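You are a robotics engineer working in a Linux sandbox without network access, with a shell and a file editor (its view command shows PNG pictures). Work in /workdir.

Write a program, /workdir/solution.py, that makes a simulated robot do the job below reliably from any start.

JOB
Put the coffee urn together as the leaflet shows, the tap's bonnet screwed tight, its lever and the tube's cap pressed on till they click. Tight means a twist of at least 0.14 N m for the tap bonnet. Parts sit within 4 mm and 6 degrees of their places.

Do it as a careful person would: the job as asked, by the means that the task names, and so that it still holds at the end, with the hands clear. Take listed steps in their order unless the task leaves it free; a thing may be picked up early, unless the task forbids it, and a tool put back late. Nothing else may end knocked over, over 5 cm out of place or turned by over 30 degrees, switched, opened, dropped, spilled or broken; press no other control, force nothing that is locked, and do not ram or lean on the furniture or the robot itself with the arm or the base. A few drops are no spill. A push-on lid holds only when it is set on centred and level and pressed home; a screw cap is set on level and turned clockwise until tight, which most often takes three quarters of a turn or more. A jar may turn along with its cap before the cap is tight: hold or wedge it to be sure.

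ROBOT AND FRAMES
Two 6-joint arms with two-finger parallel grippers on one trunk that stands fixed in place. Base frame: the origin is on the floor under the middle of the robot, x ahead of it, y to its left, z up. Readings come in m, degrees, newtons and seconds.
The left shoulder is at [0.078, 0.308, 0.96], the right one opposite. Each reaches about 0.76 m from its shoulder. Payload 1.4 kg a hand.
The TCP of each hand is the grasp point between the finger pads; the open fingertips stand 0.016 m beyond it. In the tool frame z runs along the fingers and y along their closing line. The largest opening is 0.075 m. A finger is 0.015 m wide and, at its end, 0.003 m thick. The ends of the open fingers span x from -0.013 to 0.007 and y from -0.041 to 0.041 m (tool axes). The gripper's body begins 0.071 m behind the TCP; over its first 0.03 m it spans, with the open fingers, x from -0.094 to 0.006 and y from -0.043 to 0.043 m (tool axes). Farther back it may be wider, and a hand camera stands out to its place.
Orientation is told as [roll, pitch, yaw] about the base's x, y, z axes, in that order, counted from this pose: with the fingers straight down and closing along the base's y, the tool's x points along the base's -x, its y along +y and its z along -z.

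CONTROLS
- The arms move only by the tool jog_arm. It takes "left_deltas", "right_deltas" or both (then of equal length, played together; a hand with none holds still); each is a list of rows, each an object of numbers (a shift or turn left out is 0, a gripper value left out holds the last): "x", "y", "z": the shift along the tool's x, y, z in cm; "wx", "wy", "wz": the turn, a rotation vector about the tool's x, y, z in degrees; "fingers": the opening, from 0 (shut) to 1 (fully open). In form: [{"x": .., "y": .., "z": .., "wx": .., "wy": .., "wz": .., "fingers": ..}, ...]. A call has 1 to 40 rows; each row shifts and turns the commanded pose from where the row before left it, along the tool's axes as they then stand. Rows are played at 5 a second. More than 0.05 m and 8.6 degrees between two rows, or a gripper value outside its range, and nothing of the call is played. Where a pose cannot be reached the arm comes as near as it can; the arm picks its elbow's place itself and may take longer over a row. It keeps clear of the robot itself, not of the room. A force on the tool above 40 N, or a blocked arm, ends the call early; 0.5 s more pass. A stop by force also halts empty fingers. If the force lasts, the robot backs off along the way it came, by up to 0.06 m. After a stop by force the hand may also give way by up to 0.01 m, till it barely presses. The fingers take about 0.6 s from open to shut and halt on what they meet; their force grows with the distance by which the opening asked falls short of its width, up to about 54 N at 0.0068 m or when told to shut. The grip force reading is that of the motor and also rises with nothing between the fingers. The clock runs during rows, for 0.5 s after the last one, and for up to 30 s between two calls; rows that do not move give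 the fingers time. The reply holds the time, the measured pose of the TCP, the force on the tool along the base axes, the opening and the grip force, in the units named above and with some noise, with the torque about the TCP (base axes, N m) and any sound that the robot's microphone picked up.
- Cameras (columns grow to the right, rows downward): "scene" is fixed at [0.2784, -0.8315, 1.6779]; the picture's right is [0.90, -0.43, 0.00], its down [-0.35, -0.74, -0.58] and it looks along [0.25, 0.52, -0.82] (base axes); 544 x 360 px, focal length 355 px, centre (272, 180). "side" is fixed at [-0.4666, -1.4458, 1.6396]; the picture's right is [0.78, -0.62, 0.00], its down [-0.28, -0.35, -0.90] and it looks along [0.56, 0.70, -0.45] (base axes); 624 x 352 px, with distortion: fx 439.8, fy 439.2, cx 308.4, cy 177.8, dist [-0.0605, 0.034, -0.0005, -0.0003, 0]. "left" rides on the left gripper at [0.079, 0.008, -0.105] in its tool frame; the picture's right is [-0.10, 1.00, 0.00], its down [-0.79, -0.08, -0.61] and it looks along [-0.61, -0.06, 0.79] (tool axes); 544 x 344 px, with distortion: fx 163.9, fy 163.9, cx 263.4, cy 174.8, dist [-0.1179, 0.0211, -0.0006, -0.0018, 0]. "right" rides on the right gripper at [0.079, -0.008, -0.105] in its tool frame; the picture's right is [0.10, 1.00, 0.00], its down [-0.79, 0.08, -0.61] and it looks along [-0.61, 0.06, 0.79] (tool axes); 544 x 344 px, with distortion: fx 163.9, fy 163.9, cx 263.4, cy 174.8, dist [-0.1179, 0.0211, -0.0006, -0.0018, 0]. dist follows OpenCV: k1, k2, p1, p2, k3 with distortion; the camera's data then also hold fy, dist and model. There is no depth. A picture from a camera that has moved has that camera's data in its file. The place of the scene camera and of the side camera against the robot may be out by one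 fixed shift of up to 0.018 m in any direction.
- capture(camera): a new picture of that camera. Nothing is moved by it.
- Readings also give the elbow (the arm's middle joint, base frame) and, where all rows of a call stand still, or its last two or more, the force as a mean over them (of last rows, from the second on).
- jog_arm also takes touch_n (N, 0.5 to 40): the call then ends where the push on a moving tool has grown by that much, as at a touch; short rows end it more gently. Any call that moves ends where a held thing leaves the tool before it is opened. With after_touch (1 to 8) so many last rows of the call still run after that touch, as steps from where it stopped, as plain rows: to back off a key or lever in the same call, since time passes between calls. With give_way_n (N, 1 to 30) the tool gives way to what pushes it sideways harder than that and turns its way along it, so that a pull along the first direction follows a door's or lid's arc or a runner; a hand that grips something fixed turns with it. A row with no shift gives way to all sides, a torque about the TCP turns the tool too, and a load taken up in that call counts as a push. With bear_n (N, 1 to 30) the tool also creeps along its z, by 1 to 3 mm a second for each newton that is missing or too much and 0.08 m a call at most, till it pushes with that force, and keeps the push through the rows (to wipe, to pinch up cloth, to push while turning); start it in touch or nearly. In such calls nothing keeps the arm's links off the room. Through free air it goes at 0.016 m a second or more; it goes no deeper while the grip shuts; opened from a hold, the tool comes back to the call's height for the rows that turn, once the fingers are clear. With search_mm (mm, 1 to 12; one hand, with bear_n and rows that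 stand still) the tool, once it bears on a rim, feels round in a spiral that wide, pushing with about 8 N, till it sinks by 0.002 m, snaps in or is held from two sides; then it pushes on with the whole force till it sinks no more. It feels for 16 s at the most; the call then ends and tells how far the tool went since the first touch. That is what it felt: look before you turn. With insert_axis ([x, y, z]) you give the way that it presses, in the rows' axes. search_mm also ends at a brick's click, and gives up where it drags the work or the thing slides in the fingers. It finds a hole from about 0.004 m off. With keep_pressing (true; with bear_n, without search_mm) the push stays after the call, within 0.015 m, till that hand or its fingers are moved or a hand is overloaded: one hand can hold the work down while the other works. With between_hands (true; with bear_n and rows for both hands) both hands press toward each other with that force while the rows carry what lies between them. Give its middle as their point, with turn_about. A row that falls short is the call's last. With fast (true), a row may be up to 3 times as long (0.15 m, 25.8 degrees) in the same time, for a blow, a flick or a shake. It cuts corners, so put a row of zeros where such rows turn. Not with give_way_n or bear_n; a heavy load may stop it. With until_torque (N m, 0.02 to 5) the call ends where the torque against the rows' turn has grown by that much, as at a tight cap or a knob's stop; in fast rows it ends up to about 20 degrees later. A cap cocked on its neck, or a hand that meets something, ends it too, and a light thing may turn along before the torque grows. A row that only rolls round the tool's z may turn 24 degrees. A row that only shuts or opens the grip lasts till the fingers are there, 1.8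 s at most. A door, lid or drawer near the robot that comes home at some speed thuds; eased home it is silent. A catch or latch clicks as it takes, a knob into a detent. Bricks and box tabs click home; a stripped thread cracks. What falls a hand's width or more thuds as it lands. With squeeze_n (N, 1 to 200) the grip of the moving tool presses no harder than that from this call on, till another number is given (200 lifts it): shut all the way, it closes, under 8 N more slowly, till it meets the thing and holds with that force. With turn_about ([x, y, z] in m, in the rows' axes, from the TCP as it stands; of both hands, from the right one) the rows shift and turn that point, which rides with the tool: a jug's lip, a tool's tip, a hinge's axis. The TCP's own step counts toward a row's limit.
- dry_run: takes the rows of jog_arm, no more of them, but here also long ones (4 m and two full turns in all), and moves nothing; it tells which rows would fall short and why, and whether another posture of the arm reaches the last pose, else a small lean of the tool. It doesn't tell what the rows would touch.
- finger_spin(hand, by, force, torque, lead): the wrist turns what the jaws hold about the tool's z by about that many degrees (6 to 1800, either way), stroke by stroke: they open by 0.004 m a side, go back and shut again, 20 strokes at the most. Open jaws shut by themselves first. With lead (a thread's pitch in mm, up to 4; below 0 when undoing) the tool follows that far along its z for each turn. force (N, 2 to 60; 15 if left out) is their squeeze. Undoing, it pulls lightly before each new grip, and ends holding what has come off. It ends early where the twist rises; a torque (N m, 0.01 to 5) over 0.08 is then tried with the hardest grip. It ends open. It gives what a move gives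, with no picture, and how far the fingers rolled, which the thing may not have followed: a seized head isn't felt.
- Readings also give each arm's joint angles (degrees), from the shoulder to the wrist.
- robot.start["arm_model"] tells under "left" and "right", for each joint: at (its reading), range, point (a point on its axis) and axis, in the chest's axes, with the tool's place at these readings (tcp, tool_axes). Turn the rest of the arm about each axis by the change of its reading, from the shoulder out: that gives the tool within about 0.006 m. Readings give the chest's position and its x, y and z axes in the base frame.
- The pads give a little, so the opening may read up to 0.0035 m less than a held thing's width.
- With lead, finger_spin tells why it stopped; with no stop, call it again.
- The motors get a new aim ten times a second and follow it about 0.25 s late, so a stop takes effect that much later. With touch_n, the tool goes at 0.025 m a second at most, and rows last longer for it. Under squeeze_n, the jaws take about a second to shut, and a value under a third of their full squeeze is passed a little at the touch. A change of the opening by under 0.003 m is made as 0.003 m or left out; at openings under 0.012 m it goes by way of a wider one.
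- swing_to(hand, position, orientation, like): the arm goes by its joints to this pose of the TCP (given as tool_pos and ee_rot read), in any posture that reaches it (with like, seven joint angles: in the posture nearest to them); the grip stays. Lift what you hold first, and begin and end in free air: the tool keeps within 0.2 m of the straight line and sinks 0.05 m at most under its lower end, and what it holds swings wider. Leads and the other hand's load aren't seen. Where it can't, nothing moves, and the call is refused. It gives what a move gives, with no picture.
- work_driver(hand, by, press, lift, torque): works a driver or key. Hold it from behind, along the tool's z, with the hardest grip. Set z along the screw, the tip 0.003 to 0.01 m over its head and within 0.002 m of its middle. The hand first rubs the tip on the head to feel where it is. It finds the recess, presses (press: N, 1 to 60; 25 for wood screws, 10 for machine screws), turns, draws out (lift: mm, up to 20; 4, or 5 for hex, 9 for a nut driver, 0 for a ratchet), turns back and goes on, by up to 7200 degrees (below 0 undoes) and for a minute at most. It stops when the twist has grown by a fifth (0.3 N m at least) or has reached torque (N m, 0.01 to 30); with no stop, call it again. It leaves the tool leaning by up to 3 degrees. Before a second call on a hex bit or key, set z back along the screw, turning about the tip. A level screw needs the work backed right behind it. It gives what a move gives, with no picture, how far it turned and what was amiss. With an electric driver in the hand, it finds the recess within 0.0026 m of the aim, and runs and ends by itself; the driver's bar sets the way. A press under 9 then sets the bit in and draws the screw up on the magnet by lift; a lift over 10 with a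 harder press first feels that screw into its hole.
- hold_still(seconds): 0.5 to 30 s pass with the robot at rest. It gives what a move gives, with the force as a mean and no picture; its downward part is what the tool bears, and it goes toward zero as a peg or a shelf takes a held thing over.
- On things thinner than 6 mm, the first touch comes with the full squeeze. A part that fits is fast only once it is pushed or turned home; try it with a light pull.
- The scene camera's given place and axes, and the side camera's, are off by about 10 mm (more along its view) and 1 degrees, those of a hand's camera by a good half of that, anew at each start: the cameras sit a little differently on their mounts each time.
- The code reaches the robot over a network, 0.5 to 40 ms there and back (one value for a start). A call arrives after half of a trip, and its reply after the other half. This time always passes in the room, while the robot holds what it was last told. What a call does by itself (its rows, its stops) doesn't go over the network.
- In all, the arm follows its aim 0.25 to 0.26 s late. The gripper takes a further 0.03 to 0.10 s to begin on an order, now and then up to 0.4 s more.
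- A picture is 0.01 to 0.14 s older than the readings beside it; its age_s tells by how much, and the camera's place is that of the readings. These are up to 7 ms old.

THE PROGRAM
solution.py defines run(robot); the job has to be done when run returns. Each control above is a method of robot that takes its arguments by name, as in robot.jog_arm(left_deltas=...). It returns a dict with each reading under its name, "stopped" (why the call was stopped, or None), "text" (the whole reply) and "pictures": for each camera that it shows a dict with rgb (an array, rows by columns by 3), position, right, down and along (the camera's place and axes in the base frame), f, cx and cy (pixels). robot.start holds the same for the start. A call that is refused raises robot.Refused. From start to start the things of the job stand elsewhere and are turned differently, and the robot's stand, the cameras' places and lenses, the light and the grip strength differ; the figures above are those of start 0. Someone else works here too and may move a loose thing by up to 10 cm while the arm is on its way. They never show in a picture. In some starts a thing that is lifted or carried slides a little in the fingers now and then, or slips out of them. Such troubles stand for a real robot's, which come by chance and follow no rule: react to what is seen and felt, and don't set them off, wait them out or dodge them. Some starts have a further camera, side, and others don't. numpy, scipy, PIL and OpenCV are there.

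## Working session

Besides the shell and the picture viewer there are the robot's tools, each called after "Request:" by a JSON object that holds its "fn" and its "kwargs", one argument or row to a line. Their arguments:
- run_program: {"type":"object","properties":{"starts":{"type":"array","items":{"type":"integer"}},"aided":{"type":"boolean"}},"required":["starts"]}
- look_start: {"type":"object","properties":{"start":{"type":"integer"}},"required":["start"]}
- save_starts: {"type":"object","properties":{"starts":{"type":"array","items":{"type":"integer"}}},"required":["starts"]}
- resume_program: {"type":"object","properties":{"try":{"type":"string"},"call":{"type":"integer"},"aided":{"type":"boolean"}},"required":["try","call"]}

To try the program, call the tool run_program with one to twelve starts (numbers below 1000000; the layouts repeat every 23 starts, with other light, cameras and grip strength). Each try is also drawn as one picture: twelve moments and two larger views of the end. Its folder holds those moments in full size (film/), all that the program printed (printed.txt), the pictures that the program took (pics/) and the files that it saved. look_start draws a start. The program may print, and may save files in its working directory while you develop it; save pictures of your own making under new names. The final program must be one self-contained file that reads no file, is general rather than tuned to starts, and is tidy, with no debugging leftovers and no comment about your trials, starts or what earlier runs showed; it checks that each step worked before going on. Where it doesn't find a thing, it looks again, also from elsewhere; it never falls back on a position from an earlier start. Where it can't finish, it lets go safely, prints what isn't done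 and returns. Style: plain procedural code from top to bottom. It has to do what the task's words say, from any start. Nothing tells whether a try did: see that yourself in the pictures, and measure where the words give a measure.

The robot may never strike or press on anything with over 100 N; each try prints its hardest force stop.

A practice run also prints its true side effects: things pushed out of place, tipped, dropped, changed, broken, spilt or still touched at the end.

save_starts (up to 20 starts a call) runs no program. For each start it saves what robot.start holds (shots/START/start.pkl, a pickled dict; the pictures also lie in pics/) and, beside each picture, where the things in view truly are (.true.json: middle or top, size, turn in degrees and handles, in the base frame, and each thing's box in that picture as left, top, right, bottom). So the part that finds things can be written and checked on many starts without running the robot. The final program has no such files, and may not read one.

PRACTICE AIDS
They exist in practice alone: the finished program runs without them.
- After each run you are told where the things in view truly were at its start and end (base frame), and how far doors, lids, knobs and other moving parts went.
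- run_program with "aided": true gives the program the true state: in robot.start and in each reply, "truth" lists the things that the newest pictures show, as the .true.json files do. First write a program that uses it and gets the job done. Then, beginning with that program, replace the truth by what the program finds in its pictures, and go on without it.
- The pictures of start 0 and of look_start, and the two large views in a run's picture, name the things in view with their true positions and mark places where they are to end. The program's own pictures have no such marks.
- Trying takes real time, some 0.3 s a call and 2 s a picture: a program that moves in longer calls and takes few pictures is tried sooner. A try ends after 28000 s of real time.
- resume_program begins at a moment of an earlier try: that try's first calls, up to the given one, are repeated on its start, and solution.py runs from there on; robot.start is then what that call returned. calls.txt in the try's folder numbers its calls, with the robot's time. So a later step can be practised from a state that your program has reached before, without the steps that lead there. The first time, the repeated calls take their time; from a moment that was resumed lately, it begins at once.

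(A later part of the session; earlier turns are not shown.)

```bash
cd /workdir; cat src/c_state.py src/d_vision.py
```

```text
# ---------------------------------------------------------------- what the program knows
#
# One Kalman filter holds the poses of the things together with the errors of the arms and the cameras. Every
# picture corrects both, so the arms grow more exact as they work.

NOW = {}      # the robot, its newest readings and joint angles, the filter's covariance
POSE = {}     # name -> pose in the axes of what carries it
ON = {}       # name -> the thing or hand that carries it; None for the room
BENT = {}     # "<hand> joints", "<hand> sag" -> six joint errors in degrees
HELD = {}     # hand -> thing
SLOTS = list(SHAPES) + ["scene camera", "side camera"] + [f"{hand} {part}" for hand in SIDE for part in ("base", "joints", "sag", "drift", "camera")]
SLOT = {name: slice(6 * k, 6 * k + 6) for k, name in enumerate(SLOTS)}


class Trouble(Exception):
    """A step did not work."""


def doubt(across, up, tilt, spin):
    """The covariance of a pose from its standard deviations in mm and degrees."""
    return np.diag(np.r_[np.array([across, across, up]) / 1000, np.radians([tilt, tilt, spin])] ** 2)


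DRIFT = doubt(0.8, 0.8, 0.15, 0.15)


def set_doubt(name, covariance):
    NOW["doubt"][SLOT[name], :] = NOW["doubt"][:, SLOT[name]] = 0
    NOW["doubt"][SLOT[name], SLOT[name]] = covariance


def add_doubt(name, covariance):
    NOW["doubt"][SLOT[name], SLOT[name]] += covariance


def believe(name, pose, covariance, on=None):
    POSE[name], ON[name] = pose, on
    set_doubt(name, covariance)


def doubt_the_robot():
    """Forget how well the arms and cameras are known."""
    for hand in SIDE:
        set_doubt(f"{hand} base", doubt(7, 4, 0.8, 0.3))
        set_doubt(f"{hand} joints", np.diag(np.square([0.7, 0.8, 0.8, 2.5, 2.5, 3.5])))
        set_doubt(f"{hand} sag", np.eye(6) * 0.5 ** 2)
        set_doubt(f"{hand} drift", DRIFT)
        set_doubt(f"{hand} camera", doubt(4, 5, 0.6, 0.6))


def call(control, **arguments):
    reply = getattr(NOW["robot"], control)(**arguments)
    if "left_tool_pos" in reply:
        take_readings(reply)
    return reply


def take_readings(reply):
    NOW["reading"] = reply
    for hand in SIDE:
        q = joints_for(hand, read_tool(hand))
        set_angles(hand, q if q[2] > 30 else np.delete(reading(hand, "joint angles"), 2))


def set_angles(hand, q):
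    """The arm stands at q now. What was learnt of its local error fades with the way it has come."""
    keep, slot = np.exp(-length(q - NOW.get(hand, q)) / 40), SLOT[f"{hand} drift"]
    POSE[f"{hand} drift"] = nudge(keep * apart(np.eye(4), POSE[f"{hand} drift"]))
    NOW["doubt"][slot, :] *= keep
    NOW["doubt"][:, slot] *= keep
    add_doubt(f"{hand} drift", (1 - keep ** 2) * DRIFT)
    NOW[hand] = q


def reading(hand, name):
    return np.array(NOW["reading"][f"{hand}_{name}"], float)


def read_tool(hand):
    roll, pitch, yaw = reading(hand, "ee_rot")
    return shift(*reading(hand, "tool_pos")) @ turn("z", yaw) @ turn("y", pitch) @ turn("x", roll) @ turn("y", 180)


def angles(hand):
    return NOW[hand]


def opening(hand):
    return float(reading(hand, "gripper_width"))


def levers(q):
    """How the six sag figures bend the six joints at angles q."""
    a = np.radians(q)
    upper, fore, wrist = np.sin(a[..., 1]), np.sin(a[..., 1] + a[..., 2]), np.sin(a[..., 1] + a[..., 2] + a[..., 3])
    matrix = np.zeros(a.shape + (6,))
    for k, (joint, lever) in enumerate([(1, upper), (1, fore), (2, fore), (2, wrist), (3, wrist), (4, np.cos(a[..., 4]))]):
        matrix[..., joint, k] = lever
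    return matrix


def true_tool(hand, q):
    """Where the tool truly is when the joints read q."""
    bent = q + BENT[f"{hand} joints"] + levers(q) @ BENT[f"{hand} sag"]
    return POSE[f"{hand} base"] @ shift(*-shoulder(hand)) @ links(hand, bent)[3] @ POSE[f"{hand} drift"]


def tool_pose(hand):
    return true_tool(hand, angles(hand))


def aim(hand, tool):
    """The joint readings at which the tool truly has this pose (one or many); nan where it is too far."""
    q = joints_for(hand, shift(*shoulder(hand)) @ inverse(POSE[f"{hand} base"]) @ tool @ inverse(POSE[f"{hand} drift"])) - BENT[f"{hand} joints"]
    return q - levers(q) @ BENT[f"{hand} sag"]


def as_read(hand, tool):
    """The pose to command so that the tool truly gets this one."""
    q = aim(hand, tool)
    return links(hand, q)[3] if np.isfinite(q).all() else tool @ inverse(tool_pose(hand)) @ read_tool(hand)


def pose_of(name):
    if name is None:
        return np.eye(4)
    return tool_pose(name) if name in SIDE else pose_of(ON[name]) @ POSE[name]


def adjoint(pose):
    matrix = np.kron(np.eye(2), pose[:3, :3])
    matrix[:3, 3:] = np.cross(pose[:3, 3], pose[:3, :3].T).T
    return matrix


def influence(name):
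    """How the errors in the filter move this thing, camera or tool, in its own axes."""
    matrix = np.zeros((6, 6 * len(SLOTS)))
    if name in SIDE:
        q, tool = angles(name), tool_pose(name)
        by_joint = apart(tool, true_tool(name, q + 0.01 * np.eye(6))).T / 0.01
        matrix[:, SLOT[f"{name} base"]] = adjoint(inverse(tool) @ POSE[f"{name} base"])
        matrix[:, SLOT[f"{name} joints"]], matrix[:, SLOT[f"{name} sag"]] = by_joint, by_joint @ levers(q)
        matrix[:, SLOT[f"{name} drift"]] = np.eye(6)
    elif name is not None:
        matrix = adjoint(inverse(POSE[name])) @ influence(ON[name])
        matrix[:, SLOT[name]] += np.eye(6)
    return matrix


def relative(origin, name):
    """The pose of one against the other, and how the errors in the filter move it."""
    pose = inverse(pose_of(origin)) @ pose_of(name)
    return pose, influence(name) - adjoint(inverse(pose)) @ influence(origin)


def hand_over(name, carrier):
    """From now on the thing moves with this hand or thing."""
    change = np.eye(6 * len(SLOTS))
    POSE[name], change[SLOT[name]] = relative(carrier, name)
    ON[name], NOW["doubt"] = carrier, change @ NOW["doubt"] @ change.T


def correct(origin, name, measured, weight, ahead=0.0):
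    """Take in a measurement of one against the other, given as a pose and a small step ahead of it.
    The weight is the inverse of its covariance and may be singular."""
    done = np.zeros(6 * len(SLOTS))
    for _ in range(3):
        pose, matrix = relative(origin, name)
        gain = NOW["doubt"] @ matrix.T @ np.linalg.solve(weight @ matrix @ NOW["doubt"] @ matrix.T + np.eye(6), weight)
        step = gain @ (matrix @ done - apart(measured, pose) + ahead) - done
        done += step
        for key in POSE:
            POSE[key] = POSE[key] @ nudge(step[SLOT[key]])
        for key in BENT:
            BENT[key] = BENT[key] + step[SLOT[key]]
    NOW["doubt"] -= gain @ matrix @ NOW["doubt"]
    NOW["doubt"] = (NOW["doubt"] + NOW["doubt"].T) / 2


def camera_place(picture):
    pose = shift(*picture["position"])
    pose[:3, :3] = Rotation.from_matrix(np.c_[picture["right"], picture["down"], picture["along"]]).as_matrix()
    return pose


def begin(robot):
    for store in (NOW, POSE, ON, BENT, HELD):
        store.clear()
    NOW.update(robot=robot, doubt=np.zeros((6 * len(SLOTS),) * 2))
    for hand in SIDE:
        POSE[f"{hand} base"], POSE[f"{hand} drift"] = shift(*shoulder(hand)), np.eye(4)
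        BENT[f"{hand} joints"], BENT[f"{hand} sag"] = np.zeros(6), np.zeros(6)
    take_readings(robot.start)
    for camera, picture in robot.start["pictures"].items():
        if camera in SIDE:
            POSE[f"{camera} camera"], ON[f"{camera} camera"] = inverse(read_tool(camera)) @ camera_place(picture), camera
        elif f"{camera} camera" in SLOT:
            believe(f"{camera} camera", camera_place(picture), doubt(13, 18, 1, 1))
    doubt_the_robot()


# ---------------------------------------------------------------- edges in pictures

def project(picture, points):
    """Pixels of points given in the camera's axes; far outside the picture for what it cannot see."""
    depth = np.maximum(points[..., 2], 1e-3)
    x, y = points[..., 0] / depth, points[..., 1] / depth
    k1, k2, p1, p2, k3 = map(float, picture.get("dist", np.zeros(5)))
    r = np.minimum(x * x + y * y, 9)
    scale = 1 + r * (k1 + r * (k2 + r * k3))
    u = (x * scale + 2 * p1 * x * y + p2 * (r + 2 * x * x)) * picture["f"] + (picture["cx"] - 0.5)
    v = (y * scale + 2 * p2 * x * y + p1 * (r + 2 * y * y)) * picture.get("fy", picture["f"]) + (picture["cy"] - 0.5)
    return np.clip(np.stack([u, v], -1), -9000, 9000)


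def colours(image, pixels):
    flat = pixels.reshape(-1, 2).astype(np.float32)
    grid = np.resize(flat, (len(flat) // 1000 + 1, min(len(flat), 1000) or 1, 2))
    values = cv2.remap(image, grid, None, cv2.INTER_LINEAR)
    return values.reshape((-1,) + image.shape[2:])[:len(flat)].reshape(pixels.shape[:-1] + image.shape[2:])


def edge_samples(solids, spacing):
    """Points on the edges of solids. Each has a place, a direction and the normals of the two faces that meet there.
    A point on a round side has the axis as its place, and a radius: it goes round with the eye."""
    rows, (ex, ey, ez) = [], np.eye(3)

    def add(solid, cue, place, along, first, second, outward, rule, radius=0.0):
        place = np.atleast_2d(place)
        vectors = [np.broadcast_to(v, place.shape) @ solid["at"][:3, :3].T for v in (along, first, second, outward)]
        rows.append([carry(solid["at"], place)] + vectors + [np.full(len(place), v) for v in (cue, rule, radius)])

    def spread(half):
        count = int(np.clip(2 * half / spacing, 2, 40))
        return ((np.arange(count) + 0.5) / count * 2 - 1)[:, None] * half

    for solid in solids:
        hx, hy, hz, radius, bore = solid["size"]
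        for kind, cue in solid["edges"].items():
            rule, end = {"lip": "always", "hole": "always", "collar": "facing"}.get(kind, "contour"), -ez if kind == "bottom" else ez
            if radius < 1 and kind == "sides":
                for side in (-1, 1):
                    add(solid, cue, spread(hz) * ez, ez, ex, ex, 0 * ez, "always", side * radius)
            elif radius < 1:
                r = bore if kind == "hole" else radius
                around = np.linspace(0, 2 * np.pi, int(np.clip(2 * np.pi * r / spacing, 10, 90)), endpoint=False)[:, None]
                out = np.cos(around) * ex + np.sin(around) * ey
                add(solid, cue, r * out + hz * end, np.cross(ez, out), out, end, {"always": out, "facing": ez}.get(rule, out + end), rule)
            else:
                for out, along, a, b in ((ex, ey, hx, hy), (ey, -ex, hy, hx), (-ex, -ey, hx, hy), (-ey, ex, hy, hx)):
                    if kind == "sides":
                        add(solid, cue, a * out + b * along + spread(hz) * ez, ez, out, along, out + along, rule)
                    else:
                        add(solid, cue, a * out + spread(b) * along + hz * end, along, out, end, out + end * (rule == "contour"), rule)
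    return dict(zip(("place", "along", "first", "second", "outward", "cue", "rule", "radius"), map(np.concatenate, zip(*rows))))


def finger_edges(width):
    """The inner and outer edges of the fingertips and their ends, in the tool's axes."""
    lines = [((-6, 0, 10), (-34, 0, -29), (-1, -1, 0), 12), ((5, 4, 13), (6, 7.9, -10), (1, 1, 0), 10), ((4.8, 0.8, 16), (4.8, 2.2, 16), (0, 0, 1), 3)]
    rows = []
    for a, b, outward, count in lines:
        for side in (-1, 1):
            place = (np.linspace(a, b, count) + [0, 500 * width, 0]) * [1, side, 1] / 1000
            along, out = np.tile(unit(place[-1] - place[0]), (count, 1)), np.tile(np.multiply(outward, [1.0, side, 1]), (count, 1))
            rows.append([place, along, out, out, out] + [np.full(count, v) for v in (DARK, "always", 0.0)])
    return dict(zip(("place", "along", "first", "second", "outward", "cue", "rule", "radius"), map(np.concatenate, zip(*rows))))


def outline(samples, poses):
    """The edge points of a thing at these poses in the camera's axes: their places in the thing's axes, the outward
    direction square to the edge and the line of sight, and whether the edge shows."""
    sight = inverse(poses)[..., None, :3, 3].astype(np.float32) - samples["place"].astype(np.float32)
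    along, radius = samples["along"].astype(np.float32), samples["radius"][:, None].astype(np.float32)
    toward = sight - (sight * along).sum(-1, keepdims=True) * along
    cosine = np.minimum(np.abs(radius) / (length(toward)[..., None] + 1e-9), 1)
    toward = unit(toward)
    square = np.cross(along, toward)
    out = cosine * toward + np.sign(radius) * np.sqrt(1 - cosine ** 2) * square
    first, second = (sight * samples["first"]).sum(-1) > 0, (sight * samples["second"]).sum(-1) > 0
    shows = np.where(samples["rule"] == "contour", first != second, (samples["rule"] == "always") | first)
    outward = square * np.sign((square * (out + samples["outward"].astype(np.float32))).sum(-1, keepdims=True))
    return samples["place"].astype(np.float32) + np.abs(radius) * out, outward, shows


def contrast(step, level, cue):
    """How well a step in colour across an edge agrees with the cue."""
    return np.where(cue == ANY, length(step) / 2.5, (step * CUES[cue]).sum(-1)) / (level + 30)


def edge_scores(picture, samples, poses, reach):
    """For each pose and edge point, -0.5 to 1 for how well an edge within reach (pixels) agrees; whether it is in the
    clear part of the picture; and whether it faces the camera."""
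    places, outward, faces = outline(samples, poses)
    poses = poses.astype(np.float32)
    points = carry(poses, places)
    across = outward @ np.swapaxes(poses[..., :3, :3], -1, -2) * (length(points)[..., None] * np.float32(reach / picture["f"]))
    pixels = project(picture, points - across), project(picture, points + across)
    inner, outer = (colours(picture["soft" if np.mean(reach) > 2 else "fine"], p) for p in pixels)
    shows = faces & (colours(picture["clear"], pixels[0]) > 250) & (colours(picture["clear"], pixels[1]) > 250)
    return np.clip(contrast(outer - inner, (inner + outer).mean(-1) / 2, samples["cue"]) / 0.22, -0.5, 1), shows, faces


def hidden(solids, eye, points):
    """Which points lie behind one of the solids, seen from the eye."""
    back, size = solids
    start = carry(back, eye[None])
    way = carry(back, points) - start
    way = np.where(np.abs(way) < 1e-9, 1e-9, way)
    a, b = (-size[:, None, :3] - start) / way, (size[:, None, :3] - start) / way
    near, far = np.maximum(np.minimum(a, b).max(-1), 0), np.minimum(np.maximum(a, b).min(-1), 1 - 0.003 / length(way))
    square, middle = (way[..., :2] ** 2).sum(-1), -(way[..., :2] * start[..., :2]).sum(-1)
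    middle /= square
    miss = (start[..., :2] ** 2).sum(-1) - square * middle ** 2
    outer, inner = (np.sqrt(np.maximum(np.maximum(size[:, k, None], 0) ** 2 - miss, 0) / square) for k in (3, 4))
    near, far = np.maximum(near, middle - outer), np.minimum(far, middle + outer)
    return ((near < far) & ((near < middle - inner) | (far > middle + inner))).any(0)


def unhidden(picture, name, samples, pose):
    """Which edge points no thing or arm hides, for a pose of the thing in the camera's axes."""
    if name in SIDE:
        return np.ones(len(samples["cue"]), bool)
    places, outward, _ = outline(samples, pose)
    points, camera = carry(pose, places + 0.0005 * outward), pose_of(picture["camera"])
    others = {other: pose_of(other) for other in SHAPES if other in POSE and other != name}
    arms = [solid for hand in SIDE if ON[picture["camera"]] != hand for solid in arm_solids(hand, angles(hand))]
    return ~hidden(solids_of({**others, name: camera @ pose}, arms), camera[:3, 3], carry(camera, points))


def blank(picture, clear, corners, grow):
    """Blank out what lies between these points, given in the camera's axes."""
    points = np.concatenate([np.linspace(a, corners, 4).reshape(-1, 3) for a in corners[::len(corners) // 12 + 1]] + [corners])
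    points = points[points[:, 2] > 0.3 * length(points)]
    if len(points):
        hull = cv2.convexHull(np.round(project(picture, points)).astype(np.int32))
        cv2.fillConvexPoly(clear, hull, 0)
        cv2.polylines(clear, [hull], True, 0, 2 * grow)


def mask_the_hand(picture):
    """Blank out the picture's border and the camera's own gripper."""
    picture["clear"] = np.pad(np.full(np.subtract(picture["rgb"].shape[:2], 6), 255, np.uint8), 3)
    if ON[picture["camera"]] in SIDE:
        finger = np.array([(5, 0, 16), (-4, 0, 16), (5, 3, 16), (6, 16, -32), (6, 24, -50), (6, 24, -76), (-62, 0, -58), (6, 0, -70)])
        finger = finger + [0, 500 * picture["width"], 0]
        body = [(x, y, z) for x in (-94, 6) for y in (-46, 46) for z in (-60, -105)] + [(-15, y, -135) for y in (-30, 30)]
        for corners in (finger, finger * [1, -1, 1], np.array(body)):
            blank(picture, picture["clear"], carry(inverse(POSE[picture["camera"]]), corners / 1000), 2)


def prepare(camera, picture):
    """A picture, with all that is needed to read it now or later."""
    image = picture["rgb"].astype(np.float32)
    picture = dict(picture, camera=f"{camera} camera", angles={hand: angles(hand) for hand in SIDE}, width=opening(camera) if camera in SIDE else 0,
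                   fine=cv2.GaussianBlur(image, (0, 0), 0.6), soft=cv2.GaussianBlur(image, (0, 0), 1.4))
    mask_the_hand(picture)
    return picture


def photograph(camera):
    return prepare(camera, call("capture", camera=camera)["pictures"][camera])


def motion_in_picture(picture, pose, places):
    """The pixels of points on a thing, and how they move with small shifts and turns of the thing."""
    pixels = project(picture, carry(pose @ nudge(np.r_[np.zeros((1, 6)), 1e-5 * np.eye(6)]), places.astype(float)))
    return pixels[0], np.moveaxis(pixels[1:] - pixels[0], 0, -1) / 1e-5


def nearest_edges(picture, pixels, normals, cue, reach):
    """How far along each normal the edge lies (pixels), and its strength."""
    steps = np.arange(-reach - 1.5, reach + 1.6, 0.5)
    line = pixels[:, None] + steps[:, None] * normals[:, None]
    profile = sum(colours(picture["fine"], line + k * normals[:, None, ::-1] * [-1, 1]) for k in (-0.8, 0, 0.8)) / 3
    strength = contrast(profile[:, 2:] - profile[:, :-2], profile.mean((1, 2))[:, None], cue[:, None])
    peak = (strength[:, 1:-1] >= strength[:, 2:]) & (strength[:, 1:-1] > strength[:, :-2])
    merit = peak * np.clip(strength[:, 1:-1], 0, 0.25) ** 0.7 * np.exp(-0.5 * (steps[2:-2] / (0.8 * reach)) ** 2)
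    best = merit.argmax(1)
    before, at, after = (strength[np.arange(len(best)), best + k] for k in range(3))
    found = merit.max(1) > 0
    return found * (steps[2:-2][best] + 0.25 * (before - after) / np.minimum(before - 2 * at + after, -1e-9)), found * at


def fit(picture, name, expected, covariance, solids=None):
    """Fit the edges of a thing (or of a hand's fingers) to a picture, near its expected pose in the camera's axes.
    Gives the measured pose, its weight, the share of the edge points that agree and their number; None if too little shows."""
    if name in SIDE:
        samples = finger_edges(picture["width"])
        picture = dict(picture, clear=np.full_like(picture["clear"], 255))
    else:
        solids = solids or SHAPES[name]
        gap = min(length(carry(expected, np.array([s["at"][:3, 3] for s in solids]))))
        samples = edge_samples(solids, 2.5 * max(gap, 0.1) / picture["f"])
    prior = np.linalg.inv(covariance + doubt(0.01, 0.01, 0.001, 0.001))

    def showing(pose):
        keep = edge_scores(picture, samples, pose, 1)[1]
        keep = keep & unhidden(picture, name, samples, pose) if keep.any() else keep
        return {key: value[keep] for key, value in samples.items()}

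    best, cloud, part = np.zeros(6), covariance, showing(expected)
    for round_ in range(6):
        if len(part["cue"]) < 8:
            return None
        motion = motion_in_picture(picture, expected @ nudge(best), outline(part, expected)[0])[1]
        spread = np.sqrt(np.einsum("nij,jk,nik->n", motion, cloud, motion).mean())
        if spread < 1.0:
            break
        few = {key: value[::len(value) // 70 + 1] for key, value in part.items()}
        guesses = np.r_[[best], RANDOM.multivariate_normal(best, cloud * 1.5, int(np.clip(200 * spread, 300, 2500)), check_valid="ignore")]
        scores, shows, _ = edge_scores(picture, few, expected @ nudge(guesses), np.clip(spread / 2.5, 1.3, 4))
        order = np.argsort(-(scores * shows).mean(1) + 0.006 * np.einsum("ki,ij,kj->k", guesses, prior, guesses))
        elite = guesses[order[:15]]
        best, cloud = elite[0], 0.35 * (elite - elite[0]).T @ (elite - elite[0]) / 15 + 0.06 * cloud
        part = showing(expected @ nudge(best)) if round_ < 2 else part

    for reach in (3.5, 2.5, 2):
        pose = expected @ nudge(best)
        part = showing(pose)
        if len(part["cue"]) < 8:
            return None
        places, outward, _ = outline(part, pose)
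        pixels, motion = motion_in_picture(picture, pose, places)
        normals = unit(np.einsum("nij,nj->ni", motion[..., :3], part["along"]))[:, ::-1] * [-1, 1]
        normals *= np.sign(np.einsum("ni,nij,nj->n", normals, motion[..., :3], outward))[:, None]
        offset, strength = nearest_edges(picture, pixels, normals, part["cue"], reach)
        # The seventh unknown lets all edges lie a little too far out or in, as blur makes them.
        slope = np.c_[np.einsum("ni,nij->nj", normals, motion), np.ones(len(offset))]
        step, pull = np.zeros(7), np.diag([0.0] * 6 + [1 / 0.35 ** 2])
        for _ in range(4):
            weights = np.clip((strength - 0.025) / 0.08, 0, 1) / (1 + ((offset - slope @ step) / (reach / 3)) ** 2) / (0.25 + len(offset) / 100)
            normal = (slope.T * weights) @ slope + pull
            step = np.linalg.solve(normal + np.pad(prior, (0, 1)), (slope.T * weights) @ offset - np.r_[prior @ best, 0])
        best = apart(expected, pose @ nudge(step[:6]))
    weight = normal[:6, :6] - np.outer(normal[6, :6], normal[6, :6]) / normal[6, 6]
    loose = np.linalg.solve(normal + np.pad(prior, (0, 1)) * 1e-3, (slope.T * weights) @ (offset - slope @ step))
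    agree = (np.abs(offset - slope @ step) < 1.0) & (strength > 0.035)
    return dict(pose=expected @ nudge(best), ahead=loose[:6], weight=weight, share=agree.mean(), count=len(agree), surprise=best @ prior @ best)
```

```bash
cd /workdir; cat src/d_vision2.py src/e_motion.py
```

```text
# ---------------------------------------------------------------- finding and following the things

def recall(picture):
    """Let the filter's arms stand as they did when the picture was taken."""
    for hand in SIDE:
        set_angles(hand, picture["angles"][hand])


def trial(picture, name, solids=None, looser=1.0):
    """Fit a thing where the filter expects it."""
    expected, matrix = relative(picture["camera"], name)
    return fit(picture, name, expected, looser ** 2 * matrix @ NOW["doubt"] @ matrix.T, solids)


def accept(picture, name, found):
    weight = np.linalg.solve(found["weight"] @ doubt(0.2, 0.2, 0.1, 0.1) + np.eye(6), found["weight"])
    correct(picture["camera"], name, found["pose"], weight, found["ahead"])


def observe(picture, name, solids=None):
    """Correct the filter by a thing in a picture. True if it was seen, False if it should show but doesn't, else None."""
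    found = trial(picture, name, solids)
    if found is None:
        return None
    if found["share"] < 0.55 or found["surprise"] > 25:
        return False
    accept(picture, name, found)
    return True


def unexplained(picture, name):
    """The picture with the arms and all other known things blanked out."""
    clear, back = picture["clear"].copy(), inverse(pose_of(picture["camera"]))
    solids = [(pose_of(other), solid) for other in SHAPES if other in POSE and other != name for solid in SHAPES[other]]
    solids += [(np.eye(4), solid) for hand in SIDE if ON[picture["camera"]] != hand for solid in arm_solids(hand, angles(hand))]
    for pose, solid in solids:
        blank(picture, clear, carry(back @ pose, skin(solid)), 1)
    return dict(picture, clear=clear)


def likeness(picture, solids, poses, step):
    """For each pose in the room: the share of the edges that agree with the picture, and the share that is in view."""
    seen, result = (inverse(pose_of(picture["camera"])) @ poses).astype(np.float32), np.zeros((2, len(poses)))
    samples = edge_samples(solids, 0.006)
    middle = carry(seen, samples["place"].mean(0)[None])[:, 0]
    chosen = np.flatnonzero(colours(np.ones_like(picture["clear"]), project(picture, middle)) > 0)
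    for count, share in ((14, 1.0), (70, 0.08)):
        few = {key: value[np.linspace(0, len(value) - 1, count).astype(int)] for key, value in samples.items()}
        chosen = chosen[np.argsort(-result[0, chosen])[:int(share * len(chosen)) + 300]]
        result[0] = 0
        for part in np.array_split(chosen, len(chosen) // 2000 + 1) if len(chosen) else ():
            reach = np.clip(0.7 * step * picture["f"] / length(middle[part]), 1.6, 5)[:, None, None]
            scores, shows, faces = edge_scores(picture, few, seen[part], reach)
            result[:, part] = np.array([(scores * shows).sum(1), shows.sum(1)]) / (faces.sum(1) + 1)
    return result


def seek(name, pictures, solids, step, yaws=(0.0,), blur=0.012, height=TABLE):
    """The few poses in reach at which the solids, standing upright, agree best with the pictures."""
    grid = np.stack(np.meshgrid(np.arange(-0.1, 1.0, step), np.arange(-1.05, 1.05, step), yaws, indexing="ij"), -1)
    near = np.min([length(grid[..., :2] - shoulder(hand)[:2]) for hand in SIDE], 0)
    free = (near > 0.15) & (near < (0.95 if name == LEAFLET else 0.85))
    poses = standing(*grid[free].T, height)
    agree, view, sharp = np.zeros((3,) + free.shape)
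    for picture in pictures:
        recall(picture)
        maps = np.zeros((2,) + free.shape)
        maps[:, free] = likeness(unexplained(picture, name), solids, poses, step)
        size = 2 * int(round(blur / step)) + 1
        agree, view, sharp = agree + maximum_filter(maps[0], (size, size, 1)), view + maps[1], sharp + maps[0]
    merit = ((0.8 * agree + 0.2 * sharp) / (view + 1.5))[free]
    best, least = [], max(0.2, 0.7 * merit.max())
    while merit.max() > least and len(best) < 4:
        best.append(poses[merit.argmax()])
        merit[length(poses[:, :2, 3] - best[-1][:2, 3]) < 0.04] = 0
    return best


# ---------------------------------------------------------------- keeping clear

def solids_of(poses, more=()):
    """The solids of these things, as the inverses of their poses and their sizes."""
    solids = [(pose @ s["at"], s["size"]) for name, pose in poses.items() for s in SHAPES[name]]
    solids += [(s["at"], s["size"]) for s in more]
    return inverse(np.array([s[0] for s in solids])), np.array([s[1] for s in solids])


def distances(solids, points):
    """From each point to the nearest solid; negative inside."""
    back, size = solids
    flat = points.reshape(-1, 3)
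    low, high = flat.min(0), flat.max(0)
    centres = -np.einsum("sji,sj->si", back[:, :3, :3], back[:, :3, 3])
    near = length(centres - np.clip(centres, low, high)) < length(size[:, :3]) + 0.1
    back, size = back[near].astype(np.float32), size[near].astype(np.float32)[..., None]
    x, y, z = (np.abs(back[:, k, :3] @ flat.T.astype(np.float32) + back[:, k, 3:]) for k in range(3))
    r = np.sqrt(x * x + y * y)
    side = np.maximum(np.maximum(x - size[:, 0], y - size[:, 1]), np.maximum(r - size[:, 3], size[:, 4] - r))
    z -= size[:, 2]
    gap = np.sqrt(np.maximum(side, 0) ** 2 + np.maximum(z, 0) ** 2) + np.minimum(np.maximum(side, z), 0)
    return gap.min(0, initial=0.1).reshape(points.shape[:-1])


def skin(solid):
    """Points all over a solid."""
    hx, hy, hz, radius, _ = solid["size"]
    around = np.linspace(0, 2 * np.pi, max(6, int(min(radius, 0.1) * 360)), endpoint=False)
    ring = [(radius * np.cos(a), radius * np.sin(a)) for a in around] if radius < 1 else [(i * hx, j * hy) for i in (-1, 1) for j in (-1, 1)]
    levels = np.linspace(-hz, hz, int(hz / 0.012) + 2) if hz > 0.003 else [-hz]
    return carry(solid["at"], np.array([(x, y, z) for x, y in ring for z in levels]))


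SKINS = {name: np.concatenate([skin(solid) for solid in SHAPES[name]]) for name in SHAPES}


def placed_things(without=()):
    return {name: pose_of(name) for name in SHAPES if name in POSE and name not in HELD.values() and name not in without}


def arm_balls(hand, q, tool_balls):
    """Centres and radii of the balls of an arm, from the forearm on, at joint angles q."""
    frames = links(hand, q)[1:3] + (true_tool(hand, q),)
    groups = ARM_BALLS[1:] + [tool_balls]
    return np.concatenate([carry(f, g[:, :3]) for f, g in zip(frames, groups)], -2), np.concatenate([g[:, 3] for g in groups])


def tool_balls(hand, width=None, load=True):
    balls = hand_balls(opening(hand) if width is None else width)
    if load and hand in HELD:
        balls = np.r_[balls, np.pad(carry(POSE[HELD[hand]], SKINS[HELD[hand]]), ((0, 0), (0, 1)))]
    return balls


def arm_solids(hand, q):
    """An arm as a few solids, for the other arm to keep clear of."""
    upper, fore, wrist, tool = links(hand, q)
    return [tube(50, -50, 310, at=upper), tube(45, 0, 285, at=fore @ shift(z=0.06) @ turn("y", 90)), block(65, 38, -38, 80, at=wrist @ shift(0.03)),
            block(52, 60, -170, -45, at=tool @ shift(-0.044)), block(20, 50, -45, 16, at=tool @ shift(-0.012)), block(50, 25, -135, -85, at=tool @ shift(0.055))]


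def room(hand, without=()):
    """All that this arm has to keep clear of."""
    return solids_of(placed_things(without), SURROUNDINGS + arm_solids(OTHER[hand], angles(OTHER[hand])))


def clearance(hand, q, solids, balls):
    """How far the arm stays from the solids and from its own upper arm, for each set of joint angles."""
    q = np.atleast_2d(q)
    result = np.full(len(q), -1.0)
    usable = np.flatnonzero(slack(q) > 0)
    for part in np.array_split(usable, len(usable) // 40 + 1) if len(usable) else ():
        centres, radii = arm_balls(hand, q[part], balls)
        result[part] = (distances(solids, centres) - radii).min(1)
        own = carry(inverse(links(hand, q[part])[0]), centres[:, 9:])
        own[..., 2] -= np.clip(own[..., 2], -0.05, UPPER_ARM)
        result[part] = np.minimum(result[part], (length(own) - radii[9:]).min(1) - 0.06)
    return result


def between(a, b, step=1.5):
    return np.linspace(a, b, int(np.abs(b - a).max() / step) + 2)


def route(hand, start, goal, solids, balls, margin):
    """Waypoints in joint space from start to goal that keep the margin, or None (two trees grown toward each other)."""
    at_ends = clearance(hand, np.array([start, goal]), solids, balls)

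    def free_share(a, b):
        line = between(a, b)
        need = np.minimum(margin, np.min([gap - 0.002 + 0.0006 * np.abs(line - end).max(1) for gap, end in zip(at_ends, (start, goal))], 0))
        for k in range(0, len(line), 20):
            bad = np.flatnonzero(clearance(hand, line[k:k + 20], solids, balls) < need[k:k + 20])
            if len(bad):
                return max(0, k + bad[0] - 2) / (len(line) - 1)
        return 1.0

    def grow(tree, toward):
        nearest = int(np.argmin([length(node - toward) for node, _ in tree]))
        share = free_share(tree[nearest][0], toward)
        if share > 0:
            tree.append((tree[nearest][0] + share * (toward - tree[nearest][0]), nearest))
        return share

    def branch(tree):
        nodes, k = [], len(tree) - 1
        while k is not None:
            nodes.append(tree[k][0])
            k = tree[k][1]
        return nodes

    trees = [[(start, None)], [(goal, None)]]
    if grow(trees[0], goal) == 1:
        return [goal]
    for attempt in range(600):
        mine, theirs = trees[attempt % 2], trees[1 - attempt % 2]
        near = start + RANDOM.uniform() * (goal - start) if attempt % 4 < 2 else mine[RANDOM.integers(len(mine))][0]
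        sample = np.clip(near + RANDOM.normal([0, -8, -4, 0, 0, 0], [12, 16, 16, 16, 10, 14]) * (1 + attempt / 200), LOW + 3, HIGH - 3)
        if grow(mine, sample) > 0 and grow(theirs, mine[-1][0]) == 1:
            break
    else:
        return None
    path = branch(trees[0])[::-1] + branch(trees[1])[1:]
    for _ in range(25):
        i, j = np.sort(RANDOM.uniform(0, len(path) - 1, 2))
        a, b = (path[int(k)] + k % 1 * (path[int(k) + 1] - path[int(k)]) for k in (i, j))
        if int(i) < int(j) and free_share(a, b) == 1:
            path = path[:int(i) + 1] + [a, b] + path[int(j) + 1:]
    kept = [start]
    for node, after in zip(path[1:], path[2:]):
        if free_share(kept[-1], after) < 1:
            kept.append(node)
    return kept[1:] + [goal]


# ---------------------------------------------------------------- moving

def rows_along(poses):
    steps = [apart(a, b) for a, b in zip(poses, poses[1:])]
    return [dict(zip(("x", "y", "z", "wx", "wy", "wz"), map(float, np.r_[100 * s[:3], np.degrees(s[3:])]))) for s in steps]


def jog(hand, rows, **options):
    """Play the rows; the reply of the last call."""
    for k in range(0, len(rows), 40):
        reply = call("jog_arm", **{f"{hand}_deltas": rows[k:k + 40]}, **options)
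        if reply["stopped"]:
            break
    return reply


def follow(hand, waypoints, pace=1.0):
    """Go through waypoints in joint space, starting and ending gently."""
    q = np.concatenate([between(a, b, 0.25) for a, b in zip([angles(hand)] + waypoints, waypoints)])
    tools = links(hand, q)[3]
    moved = np.diff(tools, axis=0)
    cost = np.maximum(length(moved[:, :3, 3]) / 0.04, np.linalg.norm(moved[:, :3, :3], axis=(1, 2)) / 0.185) / pace
    cost = np.r_[0, np.cumsum(cost)]
    marks = np.r_[0, np.linspace(0.4, cost[-1] - 0.4, int(cost[-1]) + 2), cost[-1]] if cost[-1] > 1 else np.array([0, 0.5, 1]) * cost[-1]
    q = np.stack([np.interp(marks, cost, column) for column in q.T], 1)
    return jog(hand, rows_along(links(hand, q)[3]) + [{}])


def travel(hand, goal, margin=0.02, without=()):
    """Take the arm round everything to these joint angles."""
    solids, balls = room(hand, without), tool_balls(hand)
    for _ in range(3):
        if np.abs(angles(hand) - goal).max() < 1.5:
            return
        path = route(hand, angles(hand), goal, solids, balls, margin) or route(hand, angles(hand), goal, solids, balls, margin / 2)
        if path is None:
            raise Trouble(f"the {hand} arm finds no free way")
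        reply = follow(hand, path, 0.7 if hand in HELD else 1.0)
        if reply["stopped"]:
            raise Trouble(f"the {hand} arm was stopped: {reply['stopped']}")


def slide(hand, goal, step=0.02, degrees=5, rest=1, **options):
    """Take the true tool straight to a pose."""
    start, way = tool_pose(hand), apart(tool_pose(hand), goal)
    count = int(max(length(way[:3]) / step, np.degrees(length(way[3:])) / degrees)) + 1
    poses = [as_read(hand, start @ nudge(way * k / count)) for k in range(1, count + 1)]
    return jog(hand, rows_along([read_tool(hand)] + poses) + [{}] * rest, **options)


def set_fingers(hand, width, **options):
    return jog(hand, [{"fingers": float(np.clip(width / OPEN, 0, 1))}], **options)
```

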